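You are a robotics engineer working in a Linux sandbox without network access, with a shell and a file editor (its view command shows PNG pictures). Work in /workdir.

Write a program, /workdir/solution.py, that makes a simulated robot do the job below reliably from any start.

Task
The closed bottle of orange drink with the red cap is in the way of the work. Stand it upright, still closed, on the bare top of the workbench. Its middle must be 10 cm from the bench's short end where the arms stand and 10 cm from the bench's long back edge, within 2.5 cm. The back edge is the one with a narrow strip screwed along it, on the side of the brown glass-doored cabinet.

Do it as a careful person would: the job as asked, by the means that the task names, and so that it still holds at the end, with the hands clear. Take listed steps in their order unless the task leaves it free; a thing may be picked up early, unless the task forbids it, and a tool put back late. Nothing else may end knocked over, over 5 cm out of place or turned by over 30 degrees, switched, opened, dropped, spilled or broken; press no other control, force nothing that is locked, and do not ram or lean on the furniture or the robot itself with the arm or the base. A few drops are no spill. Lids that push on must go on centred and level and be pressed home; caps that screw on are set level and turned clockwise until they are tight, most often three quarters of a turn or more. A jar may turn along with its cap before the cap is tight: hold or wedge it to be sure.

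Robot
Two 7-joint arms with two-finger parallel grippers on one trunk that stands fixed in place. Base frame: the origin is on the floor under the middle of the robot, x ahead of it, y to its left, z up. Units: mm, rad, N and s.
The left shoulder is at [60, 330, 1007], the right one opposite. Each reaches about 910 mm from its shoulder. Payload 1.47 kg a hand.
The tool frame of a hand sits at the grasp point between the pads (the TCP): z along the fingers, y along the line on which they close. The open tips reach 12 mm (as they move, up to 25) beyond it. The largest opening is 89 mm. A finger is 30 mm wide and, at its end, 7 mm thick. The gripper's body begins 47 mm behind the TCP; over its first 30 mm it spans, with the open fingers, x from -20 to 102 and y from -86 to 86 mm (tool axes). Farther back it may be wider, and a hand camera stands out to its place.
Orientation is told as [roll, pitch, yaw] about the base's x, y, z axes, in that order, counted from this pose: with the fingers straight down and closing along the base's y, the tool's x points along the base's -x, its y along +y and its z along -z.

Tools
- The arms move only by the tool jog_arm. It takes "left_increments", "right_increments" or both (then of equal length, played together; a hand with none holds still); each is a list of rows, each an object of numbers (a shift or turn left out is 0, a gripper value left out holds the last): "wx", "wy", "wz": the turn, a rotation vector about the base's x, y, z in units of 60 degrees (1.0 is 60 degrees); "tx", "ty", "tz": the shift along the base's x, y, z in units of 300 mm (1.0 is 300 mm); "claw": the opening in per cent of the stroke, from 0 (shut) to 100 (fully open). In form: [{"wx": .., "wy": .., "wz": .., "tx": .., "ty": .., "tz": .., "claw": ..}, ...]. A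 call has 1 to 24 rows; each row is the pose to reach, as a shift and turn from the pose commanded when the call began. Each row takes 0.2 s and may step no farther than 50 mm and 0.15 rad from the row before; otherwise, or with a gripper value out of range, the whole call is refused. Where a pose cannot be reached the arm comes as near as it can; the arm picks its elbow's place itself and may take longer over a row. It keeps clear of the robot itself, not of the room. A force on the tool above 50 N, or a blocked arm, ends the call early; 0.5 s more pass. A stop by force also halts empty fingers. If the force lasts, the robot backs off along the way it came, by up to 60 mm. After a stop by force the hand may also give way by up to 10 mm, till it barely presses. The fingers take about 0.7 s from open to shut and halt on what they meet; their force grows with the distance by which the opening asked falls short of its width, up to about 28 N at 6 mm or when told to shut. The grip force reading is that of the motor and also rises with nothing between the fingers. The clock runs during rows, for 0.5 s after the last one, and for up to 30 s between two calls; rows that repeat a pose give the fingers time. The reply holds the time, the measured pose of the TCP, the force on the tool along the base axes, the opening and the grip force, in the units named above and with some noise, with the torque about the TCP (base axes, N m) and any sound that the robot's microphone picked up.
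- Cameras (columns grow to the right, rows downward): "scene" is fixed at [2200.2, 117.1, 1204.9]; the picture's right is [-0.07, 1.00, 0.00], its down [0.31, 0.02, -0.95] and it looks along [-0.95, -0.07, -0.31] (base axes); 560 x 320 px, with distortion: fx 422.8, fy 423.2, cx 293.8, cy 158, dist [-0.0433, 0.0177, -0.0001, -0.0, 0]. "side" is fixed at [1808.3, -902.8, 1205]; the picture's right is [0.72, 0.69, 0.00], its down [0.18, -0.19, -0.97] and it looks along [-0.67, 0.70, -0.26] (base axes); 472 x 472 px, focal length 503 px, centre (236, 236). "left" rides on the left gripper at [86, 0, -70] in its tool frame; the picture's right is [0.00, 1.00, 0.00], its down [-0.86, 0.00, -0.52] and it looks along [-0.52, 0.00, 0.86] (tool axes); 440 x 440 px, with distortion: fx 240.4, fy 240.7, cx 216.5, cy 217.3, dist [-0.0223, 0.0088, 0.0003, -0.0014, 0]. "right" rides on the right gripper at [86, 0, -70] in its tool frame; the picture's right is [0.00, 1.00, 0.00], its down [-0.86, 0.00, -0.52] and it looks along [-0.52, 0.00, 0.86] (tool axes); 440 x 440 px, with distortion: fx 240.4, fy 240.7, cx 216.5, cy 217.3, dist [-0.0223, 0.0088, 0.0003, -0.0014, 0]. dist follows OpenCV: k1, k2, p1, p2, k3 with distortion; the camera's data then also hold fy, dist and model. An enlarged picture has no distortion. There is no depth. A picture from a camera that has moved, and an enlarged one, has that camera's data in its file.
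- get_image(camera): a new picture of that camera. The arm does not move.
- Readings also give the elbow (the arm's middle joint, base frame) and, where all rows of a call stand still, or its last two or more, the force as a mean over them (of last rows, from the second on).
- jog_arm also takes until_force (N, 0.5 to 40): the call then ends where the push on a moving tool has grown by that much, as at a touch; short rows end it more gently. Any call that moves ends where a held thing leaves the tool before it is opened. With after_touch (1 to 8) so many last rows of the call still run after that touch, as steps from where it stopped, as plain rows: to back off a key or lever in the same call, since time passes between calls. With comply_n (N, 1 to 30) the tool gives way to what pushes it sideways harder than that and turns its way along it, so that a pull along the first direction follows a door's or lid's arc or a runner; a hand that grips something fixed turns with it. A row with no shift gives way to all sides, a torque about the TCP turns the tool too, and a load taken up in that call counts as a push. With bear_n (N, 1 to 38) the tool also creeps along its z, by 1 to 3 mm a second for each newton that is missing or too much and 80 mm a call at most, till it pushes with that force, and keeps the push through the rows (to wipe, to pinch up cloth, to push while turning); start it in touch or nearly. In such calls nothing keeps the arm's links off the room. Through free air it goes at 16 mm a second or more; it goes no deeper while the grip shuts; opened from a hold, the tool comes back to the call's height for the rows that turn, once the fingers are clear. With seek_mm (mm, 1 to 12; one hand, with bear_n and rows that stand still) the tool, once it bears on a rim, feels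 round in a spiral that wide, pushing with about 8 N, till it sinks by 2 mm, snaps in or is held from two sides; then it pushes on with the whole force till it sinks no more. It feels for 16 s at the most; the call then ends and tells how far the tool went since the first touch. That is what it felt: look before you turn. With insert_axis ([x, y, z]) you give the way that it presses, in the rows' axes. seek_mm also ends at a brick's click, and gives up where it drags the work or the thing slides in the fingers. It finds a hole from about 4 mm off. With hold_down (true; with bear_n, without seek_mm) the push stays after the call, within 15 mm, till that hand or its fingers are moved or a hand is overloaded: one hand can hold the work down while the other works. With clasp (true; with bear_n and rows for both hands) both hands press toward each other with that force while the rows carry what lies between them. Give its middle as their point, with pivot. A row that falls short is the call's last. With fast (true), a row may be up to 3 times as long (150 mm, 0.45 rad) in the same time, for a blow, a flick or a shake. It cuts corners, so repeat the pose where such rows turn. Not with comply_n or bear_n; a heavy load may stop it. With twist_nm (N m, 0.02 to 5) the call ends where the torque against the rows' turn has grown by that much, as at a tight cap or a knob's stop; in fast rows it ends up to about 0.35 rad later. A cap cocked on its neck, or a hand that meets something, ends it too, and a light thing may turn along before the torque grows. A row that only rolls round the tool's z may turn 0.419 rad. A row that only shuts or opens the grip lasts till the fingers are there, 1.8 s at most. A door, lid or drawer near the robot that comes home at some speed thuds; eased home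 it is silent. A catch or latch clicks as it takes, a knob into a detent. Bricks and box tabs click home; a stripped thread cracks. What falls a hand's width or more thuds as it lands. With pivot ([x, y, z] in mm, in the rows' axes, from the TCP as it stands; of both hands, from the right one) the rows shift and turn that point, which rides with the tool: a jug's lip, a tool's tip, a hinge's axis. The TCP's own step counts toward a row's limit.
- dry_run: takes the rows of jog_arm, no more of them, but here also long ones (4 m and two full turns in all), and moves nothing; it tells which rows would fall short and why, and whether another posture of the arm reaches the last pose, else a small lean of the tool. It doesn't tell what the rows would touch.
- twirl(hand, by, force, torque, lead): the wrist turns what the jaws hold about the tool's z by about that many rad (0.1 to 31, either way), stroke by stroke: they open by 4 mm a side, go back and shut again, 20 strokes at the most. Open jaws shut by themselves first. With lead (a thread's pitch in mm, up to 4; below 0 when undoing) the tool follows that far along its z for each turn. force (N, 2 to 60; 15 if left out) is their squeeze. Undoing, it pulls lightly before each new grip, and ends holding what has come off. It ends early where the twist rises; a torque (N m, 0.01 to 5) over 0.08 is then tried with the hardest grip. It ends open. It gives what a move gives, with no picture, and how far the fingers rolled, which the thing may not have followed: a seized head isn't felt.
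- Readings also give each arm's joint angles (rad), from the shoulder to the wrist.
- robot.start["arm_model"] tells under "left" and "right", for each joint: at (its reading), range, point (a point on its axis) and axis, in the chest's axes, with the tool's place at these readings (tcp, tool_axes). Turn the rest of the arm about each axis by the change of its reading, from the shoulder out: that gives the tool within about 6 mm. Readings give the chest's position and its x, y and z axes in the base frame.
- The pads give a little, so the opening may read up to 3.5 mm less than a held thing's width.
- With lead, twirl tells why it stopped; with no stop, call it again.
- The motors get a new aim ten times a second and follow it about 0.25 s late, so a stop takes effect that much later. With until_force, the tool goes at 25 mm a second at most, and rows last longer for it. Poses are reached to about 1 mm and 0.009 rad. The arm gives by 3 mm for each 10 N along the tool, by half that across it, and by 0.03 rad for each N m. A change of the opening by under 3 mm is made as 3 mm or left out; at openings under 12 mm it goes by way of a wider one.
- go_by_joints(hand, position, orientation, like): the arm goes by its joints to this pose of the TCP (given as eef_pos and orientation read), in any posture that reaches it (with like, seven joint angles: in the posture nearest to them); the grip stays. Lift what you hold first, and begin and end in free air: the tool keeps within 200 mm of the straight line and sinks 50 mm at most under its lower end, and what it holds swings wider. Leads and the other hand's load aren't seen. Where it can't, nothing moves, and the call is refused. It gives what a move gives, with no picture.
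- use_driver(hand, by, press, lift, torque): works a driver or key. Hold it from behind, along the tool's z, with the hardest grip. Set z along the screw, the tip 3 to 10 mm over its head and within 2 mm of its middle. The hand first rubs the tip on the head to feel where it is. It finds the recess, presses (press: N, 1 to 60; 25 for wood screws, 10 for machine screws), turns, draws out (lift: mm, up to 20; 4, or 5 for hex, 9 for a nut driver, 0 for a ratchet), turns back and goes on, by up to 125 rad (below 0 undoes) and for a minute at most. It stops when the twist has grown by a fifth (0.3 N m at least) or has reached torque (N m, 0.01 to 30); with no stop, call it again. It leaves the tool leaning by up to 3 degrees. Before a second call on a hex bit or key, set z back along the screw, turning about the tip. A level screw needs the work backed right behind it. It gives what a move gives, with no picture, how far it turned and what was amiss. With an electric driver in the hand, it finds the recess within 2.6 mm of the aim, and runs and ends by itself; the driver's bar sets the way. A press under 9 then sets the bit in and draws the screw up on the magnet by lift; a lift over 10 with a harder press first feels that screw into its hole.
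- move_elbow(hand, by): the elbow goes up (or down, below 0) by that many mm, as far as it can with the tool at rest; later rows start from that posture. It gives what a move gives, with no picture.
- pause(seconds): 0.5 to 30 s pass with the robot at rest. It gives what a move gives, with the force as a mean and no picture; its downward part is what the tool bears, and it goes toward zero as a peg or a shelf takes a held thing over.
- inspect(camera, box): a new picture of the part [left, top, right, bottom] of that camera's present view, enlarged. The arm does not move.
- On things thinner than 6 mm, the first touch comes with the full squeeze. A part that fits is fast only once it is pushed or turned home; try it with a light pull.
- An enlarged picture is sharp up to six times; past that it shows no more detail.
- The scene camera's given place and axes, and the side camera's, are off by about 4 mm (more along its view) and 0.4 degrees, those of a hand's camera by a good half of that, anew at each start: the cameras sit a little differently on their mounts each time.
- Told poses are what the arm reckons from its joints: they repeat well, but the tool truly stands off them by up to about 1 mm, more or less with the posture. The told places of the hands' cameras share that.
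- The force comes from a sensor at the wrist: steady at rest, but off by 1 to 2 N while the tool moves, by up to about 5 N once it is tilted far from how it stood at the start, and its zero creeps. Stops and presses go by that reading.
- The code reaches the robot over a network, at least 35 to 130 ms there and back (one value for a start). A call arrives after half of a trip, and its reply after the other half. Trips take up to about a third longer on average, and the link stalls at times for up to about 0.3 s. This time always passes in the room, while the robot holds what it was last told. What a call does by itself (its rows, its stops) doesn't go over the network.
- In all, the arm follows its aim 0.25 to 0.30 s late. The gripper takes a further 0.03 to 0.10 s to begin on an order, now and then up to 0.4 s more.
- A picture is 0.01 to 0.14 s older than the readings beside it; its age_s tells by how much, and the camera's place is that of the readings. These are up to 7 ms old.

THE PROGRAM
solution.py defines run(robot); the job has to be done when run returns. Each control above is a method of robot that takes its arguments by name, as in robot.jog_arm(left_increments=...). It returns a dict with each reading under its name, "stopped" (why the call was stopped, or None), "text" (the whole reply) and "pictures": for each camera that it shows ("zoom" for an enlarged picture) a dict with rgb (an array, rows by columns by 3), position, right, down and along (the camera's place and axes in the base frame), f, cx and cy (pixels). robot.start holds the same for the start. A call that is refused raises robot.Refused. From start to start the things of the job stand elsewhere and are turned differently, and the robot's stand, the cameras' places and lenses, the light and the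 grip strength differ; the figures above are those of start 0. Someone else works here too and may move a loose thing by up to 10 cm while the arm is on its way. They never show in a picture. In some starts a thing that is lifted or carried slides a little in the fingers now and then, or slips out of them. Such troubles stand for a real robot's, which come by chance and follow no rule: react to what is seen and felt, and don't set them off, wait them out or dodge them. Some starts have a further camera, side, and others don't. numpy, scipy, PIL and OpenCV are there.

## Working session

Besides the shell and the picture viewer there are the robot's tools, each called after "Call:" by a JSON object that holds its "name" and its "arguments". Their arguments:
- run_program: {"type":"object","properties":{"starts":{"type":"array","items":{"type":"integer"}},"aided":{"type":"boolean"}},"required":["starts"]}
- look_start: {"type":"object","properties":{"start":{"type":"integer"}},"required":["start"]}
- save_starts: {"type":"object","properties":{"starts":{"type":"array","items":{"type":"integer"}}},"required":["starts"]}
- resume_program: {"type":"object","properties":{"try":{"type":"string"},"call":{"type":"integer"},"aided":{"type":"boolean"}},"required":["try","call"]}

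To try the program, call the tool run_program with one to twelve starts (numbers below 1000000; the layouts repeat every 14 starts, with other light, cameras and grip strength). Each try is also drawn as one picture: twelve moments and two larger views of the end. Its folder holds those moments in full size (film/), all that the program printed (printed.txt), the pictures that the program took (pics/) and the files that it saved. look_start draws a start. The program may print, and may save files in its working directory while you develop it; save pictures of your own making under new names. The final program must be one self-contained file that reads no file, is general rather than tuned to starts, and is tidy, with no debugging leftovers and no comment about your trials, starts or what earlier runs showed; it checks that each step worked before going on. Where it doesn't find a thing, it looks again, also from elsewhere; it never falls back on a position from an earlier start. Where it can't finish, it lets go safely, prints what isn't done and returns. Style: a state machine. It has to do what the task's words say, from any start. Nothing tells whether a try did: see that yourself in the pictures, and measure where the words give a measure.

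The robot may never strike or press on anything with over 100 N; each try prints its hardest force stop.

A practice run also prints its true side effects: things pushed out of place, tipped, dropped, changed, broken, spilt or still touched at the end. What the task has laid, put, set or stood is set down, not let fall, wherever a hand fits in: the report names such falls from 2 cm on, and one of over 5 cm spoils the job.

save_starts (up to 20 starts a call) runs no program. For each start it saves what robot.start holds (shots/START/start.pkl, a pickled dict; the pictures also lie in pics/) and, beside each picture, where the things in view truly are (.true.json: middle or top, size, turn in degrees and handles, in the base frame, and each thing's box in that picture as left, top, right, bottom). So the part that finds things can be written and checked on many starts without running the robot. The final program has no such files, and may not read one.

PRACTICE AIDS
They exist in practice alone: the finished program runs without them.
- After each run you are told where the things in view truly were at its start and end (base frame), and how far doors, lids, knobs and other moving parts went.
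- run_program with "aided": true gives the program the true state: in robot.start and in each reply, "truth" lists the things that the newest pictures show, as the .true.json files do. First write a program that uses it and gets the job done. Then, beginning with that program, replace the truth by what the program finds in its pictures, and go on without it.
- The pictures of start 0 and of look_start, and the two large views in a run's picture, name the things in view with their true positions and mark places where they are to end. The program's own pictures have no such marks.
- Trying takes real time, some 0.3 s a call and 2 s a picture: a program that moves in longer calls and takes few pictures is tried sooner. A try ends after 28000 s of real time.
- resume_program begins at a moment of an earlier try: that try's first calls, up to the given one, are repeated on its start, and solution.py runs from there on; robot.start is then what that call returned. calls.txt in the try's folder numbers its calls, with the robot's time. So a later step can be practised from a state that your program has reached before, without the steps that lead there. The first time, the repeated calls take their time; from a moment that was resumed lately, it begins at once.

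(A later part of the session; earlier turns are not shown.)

Call:
{"name": "run_program", "arguments": {"starts": [98,99,100,101,102,103,104], "aided": true}}

```text
start 98: the program ran to its end; ended at 68 s after 59 calls; force stops 0; side effects: none; picture: runs/017_start98/film.png
truly, at the start (base frame, mm): drink bottle middle [875.0, -82.0, 832.0], turned -66.0 degrees; near bench end top [841.0, 78.0, 720.0], turned -45.0 degrees
truly, at the end (base frame, mm): drink bottle middle [390.0, 39.0, 814.0], turned 25.0 degrees; near bench end top [841.0, 78.0, 720.0], turned -45.0 degrees; bottle cap middle [390.0, 39.0, 904.0], turned 25.0 degrees
1.6  1.8  1.7 -2.4] 
      truth [633.0, -21.0, 852.0] tilt 0 ahead -5.1 up -10.8 lean 0.0 axis at tcp -5.1 cap [633.0, -21.0, 943.0]
      seen  [632.1 -21.1 852.8] tilt 1.1
     51.4 jog_a r [550.   4. 862.] [108.  10.] open 47.9 F [ 0.1 -0.2 -4.8] q [ 0.6  0.9 -0.6  1.6  1.7  1.8 -2.5] 
      truth [553.0, -1.0, 851.0] tilt 0 ahead -5.1 up -10.5 lean 0.2 axis at tcp -5.0 cap [552.0, -1.0, 941.0]
      seen  [551.9  -1.5 851.5] tilt 1.1
     53.2 jog_a r [468.  23. 862.] [123.  10.] open 47.9 F [ 0.2  0.  -4.6] q [ 0.7  0.8 -0.5  1.7  1.5  1.9 -2.6] 
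      truth [471.0, 19.0, 851.0] tilt 0 ahead -5.0 up -11.4 lean 0.0 axis at tcp -5.0 cap [471.0, 19.0, 942.0]
      seen  [471.   18.8 852.1] tilt 1.1
     55.1 jog_a r [386.  42. 861.] [138.  10.] open 47.9 F [-0.4  0.  -4.4] q [ 0.8  0.8 -0.5  1.7  1.3  2.  -2.6] 
      truth [390.0, 39.0, 851.0] tilt 0 ahead -5.3 up -10.1 lean 0.0 axis at tcp -5.3 cap [390.0, 39.0, 941.0]
      seen  [389.5  38.6 851.6] tilt 1.1
state: set_down
     56.4 pause r [386.  42. 861.] [138.  10.] open 47.9 F [-0.1 -0.1 -4.6] q [ 0.8  0.8 -0.5  1.7  1.3  2.  -2.6] 
     59.4 jog_a r [386.  42. 825.] [138.   9.] open 47.9 F [-0.2  0.1 -4.2] q [ 0.8  0.9 -0.5  1.7  1.3  1.9 -2.7] stopped in row 12 (right hand): the force on the tool changed by as much as was asked; the commanded pose now lies on the row's line, as far along as the tool got
     60.5 pause r [386.  42. 825.] [138.   9.] open 47.9 F [-0.3  0.  -4.1] q [ 0.8  0.9 -0.5  1.7  1.3  1.9 -2.7] 
     61.5 jog_a r [386.  42. 825.] [138.   9.] open 47.9 F [-0.7 -0.4  2.1] q [ 0.8  0.9 -0.5  1.7  1.3  1.9 -2.7] 
     62.6 pause r [386.  42. 825.] [138.   9.] open 47.9 F [-0.6 -0.4  2.2] q [ 0.8  0.9 -0.5  1.7  1.3  1.9 -2.7] 
      truth [390.0, 39.0, 814.0] tilt 0 ahead -4.8 up -11.0 lean 0.0 axis at tcp -4.8 cap [390.0, 39.0, 905.0]
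      seen  [390.1  38.5 815. ] tilt 1.0
state: release
     64.5 jog_a r [386.  42. 825.] [138.   9.] open 88.9 F [-0.5  0.3 -0.7] q [ 0.8  0.9 -0.5  1.7  1.3  1.9 -2.7] 
     66.2 jog_a r [456. -20. 840.] [138.   9.] open 88.9 F [ 0.1  0.4 -0.7] q [ 0.6  1.  -0.5  1.4  1.3  2.1 -2.6] 
state: verify
      truth [390.0, 39.0, 814.0] tilt 0 ahead 88.6 up -25.7 lean 0.0 axis at tcp 88.6 cap [390.0, 39.0, 904.0]
      seen  [390.4  39.  820.3] tilt 0.0
     68.3 jog_a r [ 456.  -21. 1026.] [138.  10.] open 88.9 F [-0.4 -0.2 -0.6] q [ 0.6  0.7 -0.5  1.5  1.3  2.2 -2.3] 
done: the bottle stands 100 mm from the back edge and 100 mm from the near end

start 99: the program ran to its end; ended at 65 s after 57 calls; force stops 0; side effects: none; picture: runs/017_start99/film.png
truly, at the start (base frame, mm): drink bottle middle [678.0, -307.0, 832.0], turned 161.0 degrees; near bench end top [877.0, 113.0, 720.0], turned -45.0 degrees
truly, at the end (base frame, mm): drink bottle middle [430.0, 69.0, 814.0], turned -139.0 degrees; near bench end top [877.0, 113.0, 720.0], turned -45.0 degrees; bottle cap middle [430.0, 69.0, 904.0], turned -139.0 degrees
2  1.7  1.3 -2.7] 
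      truth [577.0, -154.0, 853.0] tilt 0 ahead -6.2 up -11.2 lean 0.2 axis at tcp -6.1 cap [578.0, -154.0, 944.0]
      seen  [ 578.6 -150.2  852.8] tilt 2.4
     47.0 jog_a r [528. -74. 864.] [83. 10.] open 48.3 F [ 2.5 -0.5 -4.3] q [-0.   0.5  0.1  2.2  1.6  1.3 -2.7] 
      truth [528.0, -80.0, 853.0] tilt 1 ahead -6.2 up -10.8 lean 0.6 axis at tcp -6.1 cap [528.0, -79.0, 943.0]
      seen  [528.6 -76.  852.5] tilt 2.9
     49.0 jog_a r [478.   2. 864.] [96. 10.] open 48.3 F [ 2.9 -0.9 -4.2] q [ 0.1  0.5  0.2  2.1  1.6  1.3 -2.6] 
      truth [479.0, -5.0, 853.0] tilt 0 ahead -6.5 up -11.2 lean 0.6 axis at tcp -6.4 cap [479.0, -4.0, 943.0]
      seen  [479.1  -0.5 852.6] tilt 2.6
     50.8 jog_a r [428.  76. 863.] [107.  10.] open 48.3 F [ 3.2 -1.2 -4.3] q [ 0.2  0.6  0.3  2.1  1.5  1.3 -2.6] 
      truth [430.0, 70.0, 852.0] tilt 1 ahead -5.8 up -11.3 lean 0.6 axis at tcp -5.7 cap [430.0, 71.0, 943.0]
      seen  [429.4  73.6 851.8] tilt 2.9
state: set_down
     52.0 pause r [428.  76. 863.] [107.  10.] open 48.3 F [ 2.8 -0.9 -4.4] q [ 0.2  0.6  0.3  2.1  1.5  1.3 -2.6] 
     55.1 jog_a r [428.  76. 825.] [107.  10.] open 48.3 F [ 2.8 -0.7 -3.5] q [ 0.2  0.7  0.3  2.   1.5  1.2 -2.7] stopped in row 13 (right hand): the force on the tool changed by as much as was asked; the commanded pose now lies on the row's line, as far along as the tool got
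     56.2 pause r [428.  76. 825.] [107.  10.] open 48.3 F [ 3.  -0.5 -4. ] q [ 0.2  0.7  0.3  2.   1.5  1.2 -2.7] 
     57.2 jog_a r [428.  76. 825.] [107.  10.] open 48.3 F [ 2.7 -1.4  1.3] q [ 0.2  0.7  0.3  2.   1.5  1.2 -2.7] 
     58.3 pause r [428.  76. 825.] [107.  10.] open 48.3 F [ 2.7 -1.4  2.5] q [ 0.2  0.7  0.3  2.   1.5  1.2 -2.7] 
      truth [430.0, 70.0, 814.0] tilt 1 ahead -6.4 up -10.9 lean 0.6 axis at tcp -6.3 cap [430.0, 71.0, 905.0]
      seen  [429.   74.1 813.7] tilt 2.7
state: release
     60.6 jog_a r [428.  76. 825.] [107.  10.] open 89.0 F [ 3.2 -0.9 -0.3] q [ 0.2  0.7  0.3  2.   1.5  1.2 -2.7] 
     62.3 jog_a r [455. -13. 840.] [107.  10.] open 89.0 F [ 3.1 -1.  -0.3] q [ 0.   0.6  0.2  2.   1.3  1.4 -2.6] 
state: verify
      truth [430.0, 69.0, 814.0] tilt 0 ahead 86.1 up -25.9 lean 0.0 axis at tcp 86.1 cap [430.0, 69.0, 904.0]
      seen  [424.9  70.8 812.9] tilt 0.0
     64.5 jog_a r [ 455.  -14. 1028.] [107.  10.] open 89.0 F [ 3.1 -0.8 -0.4] q [ 0.   0.2  0.2  2.1  1.3  1.5 -2.3] 
done: the bottle stands 100 mm from the back edge and 96 mm from the near end

start 100: the program ran to its end; ended at 63 s after 58 calls; force stops 0; side effects: none; picture: runs/017_start100/film.png
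truly, at the start (base frame, mm): drink bottle middle [787.0, -309.0, 832.0], turned 33.0 degrees; near bench end top [841.0, 78.0, 720.0], turned -45.0 degrees; bottle cap middle [787.0, -309.0, 922.0], turned 34.0 degrees
truly, at the end (base frame, mm): drink bottle middle [394.0, 35.0, 814.0], turned 109.0 degrees; near bench end top [841.0, 78.0, 720.0], turned -45.0 degrees; bottle cap middle [394.0, 35.0, 904.0], turned 109.0 degrees
.9  1.6  1.6 -2.5] 
      truth [591.0, -136.0, 855.0] tilt 1 ahead -6.7 up -8.5 lean 0.6 axis at tcp -6.6 cap [591.0, -135.0, 945.0]
      seen  [ 591.2 -132.5  852.9] tilt 1.1
     47.3 jog_a r [523. -72. 863.] [98. 10.] open 47.3 F [ 0.4 -1.6 -9.2] q [ 0.3  0.6 -0.3  2.   1.5  1.6 -2.6] 
      truth [524.0, -79.0, 854.0] tilt 0 ahead -6.8 up -9.0 lean 0.6 axis at tcp -6.7 cap [524.0, -78.0, 944.0]
      seen  [524.  -75.3 852.1] tilt 1.9
     49.0 jog_a r [458. -16. 864.] [110.  10.] open 47.3 F [ 0.8 -2.  -9. ] q [ 0.4  0.6 -0.2  2.   1.4  1.6 -2.6] 
      truth [460.0, -22.0, 854.0] tilt 0 ahead -6.9 up -9.6 lean 0.0 axis at tcp -6.9 cap [460.0, -22.0, 945.0]
      seen  [459.1 -18.2 852.1] tilt 1.9
     50.8 jog_a r [390.  42. 863.] [123.  10.] open 47.3 F [ 0.7 -2.  -8.7] q [ 0.5  0.6 -0.1  2.   1.3  1.6 -2.6] 
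      truth [393.0, 36.0, 854.0] tilt 0 ahead -6.9 up -9.3 lean 0.5 axis at tcp -6.8 cap [393.0, 37.0, 945.0]
      seen  [391.8  39.7 852.3] tilt 1.8
state: set_down
     51.9 pause r [390.  42. 863.] [123.  10.] open 47.3 F [ 0.8 -1.9 -8.5] q [ 0.5  0.6 -0.1  2.   1.3  1.6 -2.6] 
     55.1 jog_a r [390.  42. 823.] [123.  10.] open 47.3 F [ 0.5 -1.8 -8.7] q [ 0.5  0.7 -0.2  2.   1.4  1.6 -2.7] stopped in row 13 (right hand): the force on the tool changed by as much as was asked; the commanded pose now lies on the row's line, as far along as the tool got
     56.1 pause r [390.  42. 824.] [123.  10.] open 47.3 F [ 0.5 -1.8 -8.6] q [ 0.5  0.7 -0.2  2.   1.4  1.6 -2.7] 
     57.2 jog_a r [390.  42. 823.] [123.  10.] open 47.3 F [ 0.3 -2.1 -6.2] q [ 0.5  0.7 -0.2  2.   1.4  1.6 -2.7] 
     58.2 pause r [390.  42. 823.] [123.  10.] open 47.3 F [ 0.7 -2.1 -5.4] q [ 0.5  0.7 -0.2  2.   1.4  1.6 -2.7] 
      truth [394.0, 36.0, 814.0] tilt 1 ahead -7.6 up -9.2 lean 0.5 axis at tcp -7.5 cap [394.0, 37.0, 905.0]
      seen  [392.1  40.  811.9] tilt 1.6
state: release
     59.6 jog_a r [390.  42. 823.] [123.  10.] open 88.4 F [ 0.5 -1.9 -4.8] q [ 0.5  0.7 -0.2  2.   1.4  1.6 -2.7] 
     61.2 jog_a r [442. -36. 838.] [123.  10.] open 88.4 F [ 1.1 -1.5 -4.7] q [ 0.3  0.7 -0.2  1.8  1.2  1.7 -2.7] 
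state: verify
      truth [394.0, 35.0, 814.0] tilt 0 ahead 85.7 up -24.4 lean 0.0 axis at tcp 85.7 cap [394.0, 35.0, 904.0]
      seen  [389.6  37.7 812.1] tilt 0.0
     63.3 jog_a r [ 441.  -36. 1027.] [123.  10.] open 88.4 F [ 0.8 -2.1 -4.9] q [ 0.4  0.3 -0.2  1.9  1.2  1.9 -2.3] 
done: the bottle stands 100 mm from the back edge and 97 mm from the near end

start 101: the program ran to its end; ended at 64 s after 58 calls; force stops 0; side effects: none; picture: runs/017_start101/film.png
truly, at the start (base frame, mm): drink bottle middle [728.0, -336.0, 832.0], turned 104.0 degrees; near bench end top [841.0, 78.0, 720.0], turned -45.0 degrees; bottle cap middle [728.0, -336.0, 922.0], turned 104.0 degrees; wooden hand plane middle [752.0, 299.0, 755.0], turned -33.0 degrees
truly, at the end (base frame, mm): drink bottle middle [388.0, 39.0, 814.0], turned 168.0 degrees; near bench end top [841.0, 78.0, 720.0], turned -45.0 degrees; bottle cap middle [388.0, 39.0, 904.0], turned 168.0 degrees
  2.   1.2  1.3 -2.5] 
      truth [559.0, -150.0, 855.0] tilt 0 ahead -5.7 up -7.1 lean 0.6 axis at tcp -5.6 cap [560.0, -149.0, 945.0]
      seen  [ 559.3 -148.2  851.7] tilt 0.9
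     47.0 jog_a r [502. -80. 862.] [102.  10.] open 46.8 F [ 0.5 -0.2 -4.4] q [-0.4  0.6  0.5  2.   1.2  1.3 -2.5] 
      truth [502.0, -86.0, 855.0] tilt 0 ahead -5.7 up -7.4 lean -0.1 axis at tcp -5.7 cap [503.0, -86.0, 945.0]
      seen  [502.1 -84.1 851.9] tilt 0.8
     48.8 jog_a r [444. -20. 862.] [113.  10.] open 46.8 F [ 0.6  0.2 -4.4] q [-0.3  0.6  0.5  2.   1.1  1.3 -2.5] 
      truth [446.0, -25.0, 855.0] tilt 0 ahead -5.9 up -7.5 lean 0.6 axis at tcp -5.8 cap [446.0, -24.0, 945.0]
      seen  [445.2 -23.1 851.9] tilt 0.9
     50.6 jog_a r [386.  43. 863.] [124.  10.] open 46.8 F [ 0.6 -0.1 -4.6] q [-0.1  0.7  0.6  2.   1.1  1.3 -2.5] 
      truth [389.0, 39.0, 855.0] tilt 0 ahead -4.8 up -8.0 lean 0.0 axis at tcp -4.8 cap [389.0, 39.0, 946.0]
      seen  [388.6  39.8 852.3] tilt 0.5
state: set_down
     51.8 pause r [386.  43. 863.] [124.  10.] open 46.8 F [ 0.6  0.2 -4.5] q [-0.2  0.7  0.6  2.   1.1  1.3 -2.5] 
     55.0 jog_a r [386.  44. 822.] [124.  10.] open 46.8 F [ 0.7  0.3 -3.9] q [-0.1  0.8  0.6  2.   1.   1.2 -2.6] stopped in row 13 (right hand): the force on the tool changed by as much as was asked; the commanded pose now lies on the row's line, as far along as the tool got
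     56.1 pause r [386.  44. 822.] [124.  10.] open 46.8 F [ 0.6  0.3 -4.2] q [-0.1  0.8  0.6  2.   1.   1.2 -2.6] 
     57.2 jog_a r [386.  44. 822.] [124.  10.] open 46.8 F [1.1 1.6 1. ] q [-0.1  0.8  0.6  2.   1.   1.2 -2.6] 
     58.3 pause r [386.  44. 822.] [124.  10.] open 46.8 F [1.2 1.8 2.2] q [-0.1  0.8  0.6  2.   1.   1.2 -2.6] 
      truth [388.0, 39.0, 814.0] tilt 0 ahead -5.3 up -7.6 lean 0.0 axis at tcp -5.3 cap [388.0, 39.0, 904.0]
      seen  [387.7  40.6 811.2] tilt 0.5
state: release
     60.1 jog_a r [385.  44. 822.] [124.  10.] open 88.8 F [ 0.5  0.3 -0.4] q [-0.1  0.8  0.6  2.   1.   1.2 -2.6] 
     61.8 jog_a r [437. -34. 837.] [124.  10.] open 88.8 F [ 0.6  0.5 -0.6] q [-0.2  0.8  0.5  1.9  0.9  1.4 -2.5] 
state: verify
      truth [388.0, 39.0, 814.0] tilt 0 ahead 88.6 up -22.7 lean 0.0 axis at tcp 88.6 cap [388.0, 39.0, 904.0]
      seen  [387.6  41.9 810.8] tilt 0.0
     63.9 jog_a r [ 438.  -35. 1028.] [124.  10.] open 88.8 F [ 0.6  0.2 -0.4] q [-0.4  0.4  0.6  1.9  1.   1.6 -2.2] 
done: the bottle stands 98 mm from the back edge and 101 mm from the near end

start 102: the program ran to its end; ended at 56 s after 54 calls; force stops 0; side effects: none; picture: runs/017_start102/film.png
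truly, at the start (base frame, mm): drink bottle middle [742.0, 11.0, 832.0], turned -46.0 degrees; near bench end top [912.0, 149.0, 720.0], turned -45.0 degrees; bottle cap middle [742.0, 11.0, 922.0], turned -46.0 degrees
truly, at the end (base frame, mm): drink bottle middle [459.0, 112.0, 814.0], turned -19.0 degrees; near bench end top [912.0, 149.0, 720.0], turned -45.0 degrees; bottle cap middle [459.0, 112.0, 904.0], turned -19.0 degrees
4.2] q [ 0.9  0.9 -0.4  1.4 -1.6  0.8  2.4] 
      truth [741.0, 15.0, 852.0] tilt 1 ahead -4.4 up -14.9 lean 2.0 axis at tcp -3.9 cap [744.0, 16.0, 942.0]
      seen  [744.6  15.6 852.6] tilt 3.3
     40.2 jog_a l [651.  51. 867.] [28. 12.] open 47.9 F [ 0.3  0.  -3.9] q [ 1.   0.7 -0.3  1.8 -1.5  1.   2.5] 
      truth [648.0, 49.0, 851.0] tilt 1 ahead -3.5 up -15.8 lean 0.9 axis at tcp -3.3 cap [649.0, 50.0, 942.0]
      seen  [650.8  49.4 852.1] tilt 3.7
     41.9 jog_a l [557.  83. 866.] [38. 11.] open 47.9 F [ 0.  -0.3 -4.6] q [ 1.1  0.6 -0.3  2.  -1.4  1.3  2.5] 
      truth [554.0, 81.0, 851.0] tilt 1 ahead -4.0 up -14.7 lean 1.4 axis at tcp -3.7 cap [556.0, 82.0, 941.0]
      seen  [557.3  82.1 851.3] tilt 3.2
     43.8 jog_a l [462. 115. 866.] [47. 11.] open 47.9 F [ 0.3  0.1 -4.4] q [ 1.3  0.5 -0.3  2.1 -1.2  1.4  2.6] 
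      truth [459.0, 113.0, 851.0] tilt 1 ahead -3.3 up -15.4 lean 0.9 axis at tcp -3.1 cap [460.0, 114.0, 942.0]
      seen  [461.6 113.9 852.3] tilt 3.3
state: set_down
     44.9 pause l [462. 115. 866.] [47. 11.] open 47.9 F [ 0.2  0.  -4.3] q [ 1.3  0.5 -0.3  2.1 -1.2  1.4  2.6] 
     47.8 jog_a l [463. 116. 830.] [47. 12.] open 47.9 F [ 0.2 -0.1 -4.5] q [ 1.2  0.6 -0.3  2.1 -1.2  1.4  2.7] stopped in row 12 (left hand): the force on the tool changed by as much as was asked; the commanded pose now lies on the row's line, as far along as the tool got
     48.8 pause l [463. 115. 830.] [47. 11.] open 47.9 F [ 0.2  0.1 -4.4] q [ 1.2  0.6 -0.3  2.1 -1.2  1.4  2.7] 
     49.8 jog_a l [462. 115. 829.] [47. 11.] open 47.9 F [0.2 0.6 0.8] q [ 1.3  0.6 -0.3  2.1 -1.2  1.4  2.7] 
     50.9 pause l [463. 115. 829.] [47. 11.] open 47.9 F [-0.2  0.6  1.8] q [ 1.2  0.6 -0.3  2.1 -1.2  1.4  2.7] 
      truth [460.0, 112.0, 814.0] tilt 1 ahead -4.1 up -15.4 lean 0.9 axis at tcp -3.9 cap [461.0, 113.0, 905.0]
      seen  [462.7 114.  815.2] tilt 3.3
state: release
     52.5 jog_a l [463. 115. 830.] [47. 11.] open 88.9 F [-0.1  0.2 -0.6] q [ 1.3  0.6 -0.3  2.1 -1.2  1.4  2.7] 
     54.1 jog_a l [399.  47. 847.] [47. 12.] open 88.9 F [ 0.3  0.2 -0.7] q [ 1.4  0.6 -0.2  2.  -1.   1.6  2.6] 
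state: verify
      truth [459.0, 112.0, 814.0] tilt 0 ahead 88.7 up -32.7 lean 0.0 axis at tcp 88.7 cap [459.0, 112.0, 904.0]
      seen  [457.1 116.7 814.2] tilt 0.0
     56.2 jog_a l [ 399.   47. 1027.] [47. 12.] open 88.9 F [ 0.1  0.2 -0.3] q [ 1.4  0.2 -0.2  2.  -1.1  1.8  2.3] 
done: the bottle stands 95 mm from the back edge and 98 mm from the near end

start 103: the program ran to its end; ended at 61 s after 57 calls; force stops 0; side effects: none; picture: runs/017_start103/film.png
truly, at the start (base frame, mm): drink bottle middle [689.0, -234.0, 832.0], turned -124.0 degrees; near bench end top [912.0, 78.0, 720.0], turned -45.0 degrees; bottle cap middle [689.0, -234.0, 922.0], turned -124.0 degrees
truly, at the end (base frame, mm): drink bottle middle [451.0, 42.0, 814.0], turned -92.0 degrees; near bench end top [912.0, 78.0, 720.0], turned -45.0 degrees; bottle cap middle [451.0, 42.0, 904.0], turned -92.0 degrees
  1.9 -1.4  1.   2.4] 
      truth [629.0, -164.0, 852.0] tilt 4 ahead -8.4 up -18.7 lean 3.6 axis at tcp -7.3 cap [633.0, -168.0, 943.0]
      seen  [ 632.6 -166.9  852.4] tilt 0.6
     44.8 jog_a r [579. -99. 871.] [-35.  25.] open 46.8 F [ 0.5  0.2 -4. ] q [ 0.8  0.4 -0.   2.  -1.4  1.1  2.4] 
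      truth [572.0, -94.0, 853.0] tilt 4 ahead -8.8 up -18.4 lean 4.1 axis at tcp -7.5 cap [577.0, -98.0, 943.0]
      seen  [575.9 -97.  852.9] tilt 0.9
     46.5 jog_a r [521. -30. 870.] [-26.  25.] open 46.8 F [ 0.5  0.6 -4.2] q [ 0.9  0.4  0.   2.1 -1.5  1.1  2.4] 
      truth [514.0, -26.0, 852.0] tilt 4 ahead -7.7 up -18.5 lean 3.6 axis at tcp -6.6 cap [519.0, -29.0, 943.0]
      seen  [517.2 -27.9 852.5] tilt 0.6
     48.2 jog_a r [464.  39. 872.] [-17.  25.] open 46.8 F [ 0.6  0.4 -3.7] q [ 1.   0.4  0.1  2.1 -1.5  1.2  2.4] 
      truth [456.0, 41.0, 853.0] tilt 4 ahead -8.5 up -18.6 lean 4.6 axis at tcp -7.0 cap [463.0, 39.0, 944.0]
      seen  [460.3  39.7 853.3] tilt 0.7
state: set_down
     49.4 pause r [464.  38. 872.] [-17.  25.] open 46.8 F [ 0.5  0.7 -4. ] q [ 1.   0.4  0.1  2.1 -1.5  1.2  2.4] 
     52.3 jog_a r [465.  38. 834.] [-17.  25.] open 46.8 F [ 0.3  0.8 -4. ] q [ 1.   0.5  0.1  2.1 -1.5  1.1  2.5] stopped in row 12 (right hand): the force on the tool changed by as much as was asked; the commanded pose now lies on the row's line, as far along as the tool got
     53.4 pause r [466.  38. 834.] [-18.  25.] open 46.8 F [ 0.4  0.8 -4.1] q [ 1.   0.5  0.1  2.1 -1.5  1.1  2.5] 
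     54.4 jog_a r [465.  38. 834.] [-17.  25.] open 46.8 F [-0.1  0.1  1.1] q [ 1.   0.5  0.1  2.1 -1.5  1.1  2.5] 
     55.5 pause r [465.  38. 834.] [-17.  25.] open 46.8 F [0.4 0.4 2.6] q [ 1.   0.5  0.1  2.1 -1.5  1.2  2.5] 
      truth [457.0, 40.0, 815.0] tilt 4 ahead -8.3 up -18.6 lean 3.8 axis at tcp -7.1 cap [463.0, 39.0, 905.0]
      seen  [461.5  39.2 815.3] tilt 0.9
state: release
     57.7 jog_a r [464.  38. 834.] [-17.  25.] open 88.7 F [0.1 1.  1.5] q [ 1.   0.5  0.1  2.1 -1.5  1.1  2.5] 
     59.3 jog_a r [384.  63. 872.] [-17.  25.] open 88.7 F [0.4 0.8 0. ] q [ 1.1  0.4  0.2  2.1 -1.3  1.3  2.5] 
state: verify
      truth [451.0, 42.0, 814.0] tilt 0 ahead 70.5 up -58.2 lean 0.0 axis at tcp 70.5 cap [451.0, 42.0, 904.0]
      seen  [451.5  43.2 813.2] tilt 0.0
     61.2 jog_a r [ 384.   63. 1027.] [-17.  25.] open 88.7 F [ 1.   0.8 -0.4] q [ 1.1  0.1  0.2  2.1 -1.2  1.4  2.1] 
done: the bottle stands 91 mm from the back edge and 96 mm from the near end

start 104: the program ran to its end; ended at 58 s after 56 calls; force stops 0; side effects: none; picture: runs/017_start104/film.png
truly, at the start (base frame, mm): drink bottle middle [696.0, 469.0, 832.0], turned 33.0 degrees; near bench end top [590.0, 700.0, 720.0], turned 0.0 degrees; bottle cap middle [696.0, 469.0, 922.0], turned 33.0 degrees; wooden hand plane middle [371.0, 793.0, 755.0], turned 12.0 degrees
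truly, at the end (base frame, mm): drink bottle middle [302.0, 353.0, 814.0], turned 42.0 degrees; near bench end top [590.0, 700.0, 720.0], turned 0.0 degrees; bottle cap middle [302.0, 353.0, 904.0], turned 42.0 degrees
.2  1.  -1.1  2.  -0.5  1.   2.2] 
      truth [539.0, 423.0, 849.0] tilt 0 ahead -6.6 up -13.5 lean 0.0 axis at tcp -6.6 cap [539.0, 423.0, 939.0]
      seen  [538.6 425.1 851.5] tilt 0.2
     42.1 jog_a l [460. 407. 862.] [93. 10.] open 47.9 F [-0.6  0.  -3.2] q [ 1.4  0.9 -1.1  2.3 -0.5  1.1  2.3] 
      truth [460.0, 400.0, 848.0] tilt 0 ahead -6.9 up -14.2 lean 0.0 axis at tcp -6.9 cap [460.0, 400.0, 939.0]
      seen  [459.7 402.4 850.9] tilt 0.2
     44.0 jog_a l [380. 383. 863.] [94. 10.] open 47.9 F [-0.4 -0.2 -3.4] q [ 1.7  0.8 -1.1  2.4 -0.5  1.2  2.4] 
      truth [381.0, 376.0, 849.0] tilt 0 ahead -7.0 up -14.0 lean 0.6 axis at tcp -6.9 cap [381.0, 377.0, 940.0]
      seen  [380.7 378.5 852. ] tilt 0.3
     45.7 jog_a l [301. 361. 863.] [96. 10.] open 47.9 F [-0.3 -0.1 -3.5] q [ 1.9  0.7 -1.1  2.6 -0.4  1.3  2.5] 
      truth [302.0, 354.0, 849.0] tilt 0 ahead -6.7 up -13.7 lean 0.0 axis at tcp -6.7 cap [302.0, 354.0, 939.0]
      seen  [301.4 356.2 851.7] tilt 0.2
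state: set_down
     46.8 pause l [301. 360. 863.] [96. 10.] open 47.9 F [-0.4 -0.1 -3.5] q [ 1.9  0.7 -1.1  2.6 -0.4  1.3  2.5] 
     49.6 jog_a l [302. 360. 828.] [96. 10.] open 47.9 F [-0.8  0.  -3.4] q [ 1.8  0.8 -1.   2.6 -0.3  1.2  2.5] stopped in row 11 (left hand): the force on the tool changed by as much as was asked; the commanded pose now lies on the row's line, as far along as the tool got
     50.7 pause l [301. 360. 828.] [96. 10.] open 47.9 F [-0.7 -0.2 -3.4] q [ 1.8  0.8 -1.   2.6 -0.3  1.2  2.5] 
     51.6 jog_a l [301. 359. 828.] [96. 10.] open 47.9 F [-0.8 -0.8  3.1] q [ 1.8  0.8 -1.   2.6 -0.3  1.2  2.5] 
     52.7 pause l [301. 359. 828.] [96. 10.] open 47.9 F [-0.8 -1.   3.1] q [ 1.8  0.8 -1.   2.6 -0.3  1.2  2.5] 
      truth [302.0, 353.0, 814.0] tilt 0 ahead -6.4 up -13.7 lean 0.0 axis at tcp -6.4 cap [302.0, 353.0, 905.0]
      seen  [301.7 354.9 816.9] tilt 0.2
state: release
     54.4 jog_a l [301. 360. 828.] [96. 10.] open 88.9 F [-0.6 -0.2  0.3] q [ 1.8  0.8 -1.   2.6 -0.3  1.2  2.5] 
     56.0 jog_a l [310. 267. 843.] [96. 10.] open 88.6 F [-0.4  0.1  0.1] q [ 1.8  0.8 -0.9  2.3 -0.2  1.5  2.5] 
state: verify
      truth [302.0, 353.0, 814.0] tilt 0 ahead 86.3 up -28.9 lean 0.0 axis at tcp 86.3 cap [302.0, 353.0, 904.0]
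      seen  [301.  355.5 817. ] tilt 0.0
     58.0 jog_a l [ 312.  267. 1026.] [96. 10.] open 88.9 F [-0.4 -0.1  0.1] q [ 2.3  0.3 -1.5  2.2 -0.6  1.9  2.4] 
done: the bottle stands 99 mm from the back edge and 100 mm from the near end
```

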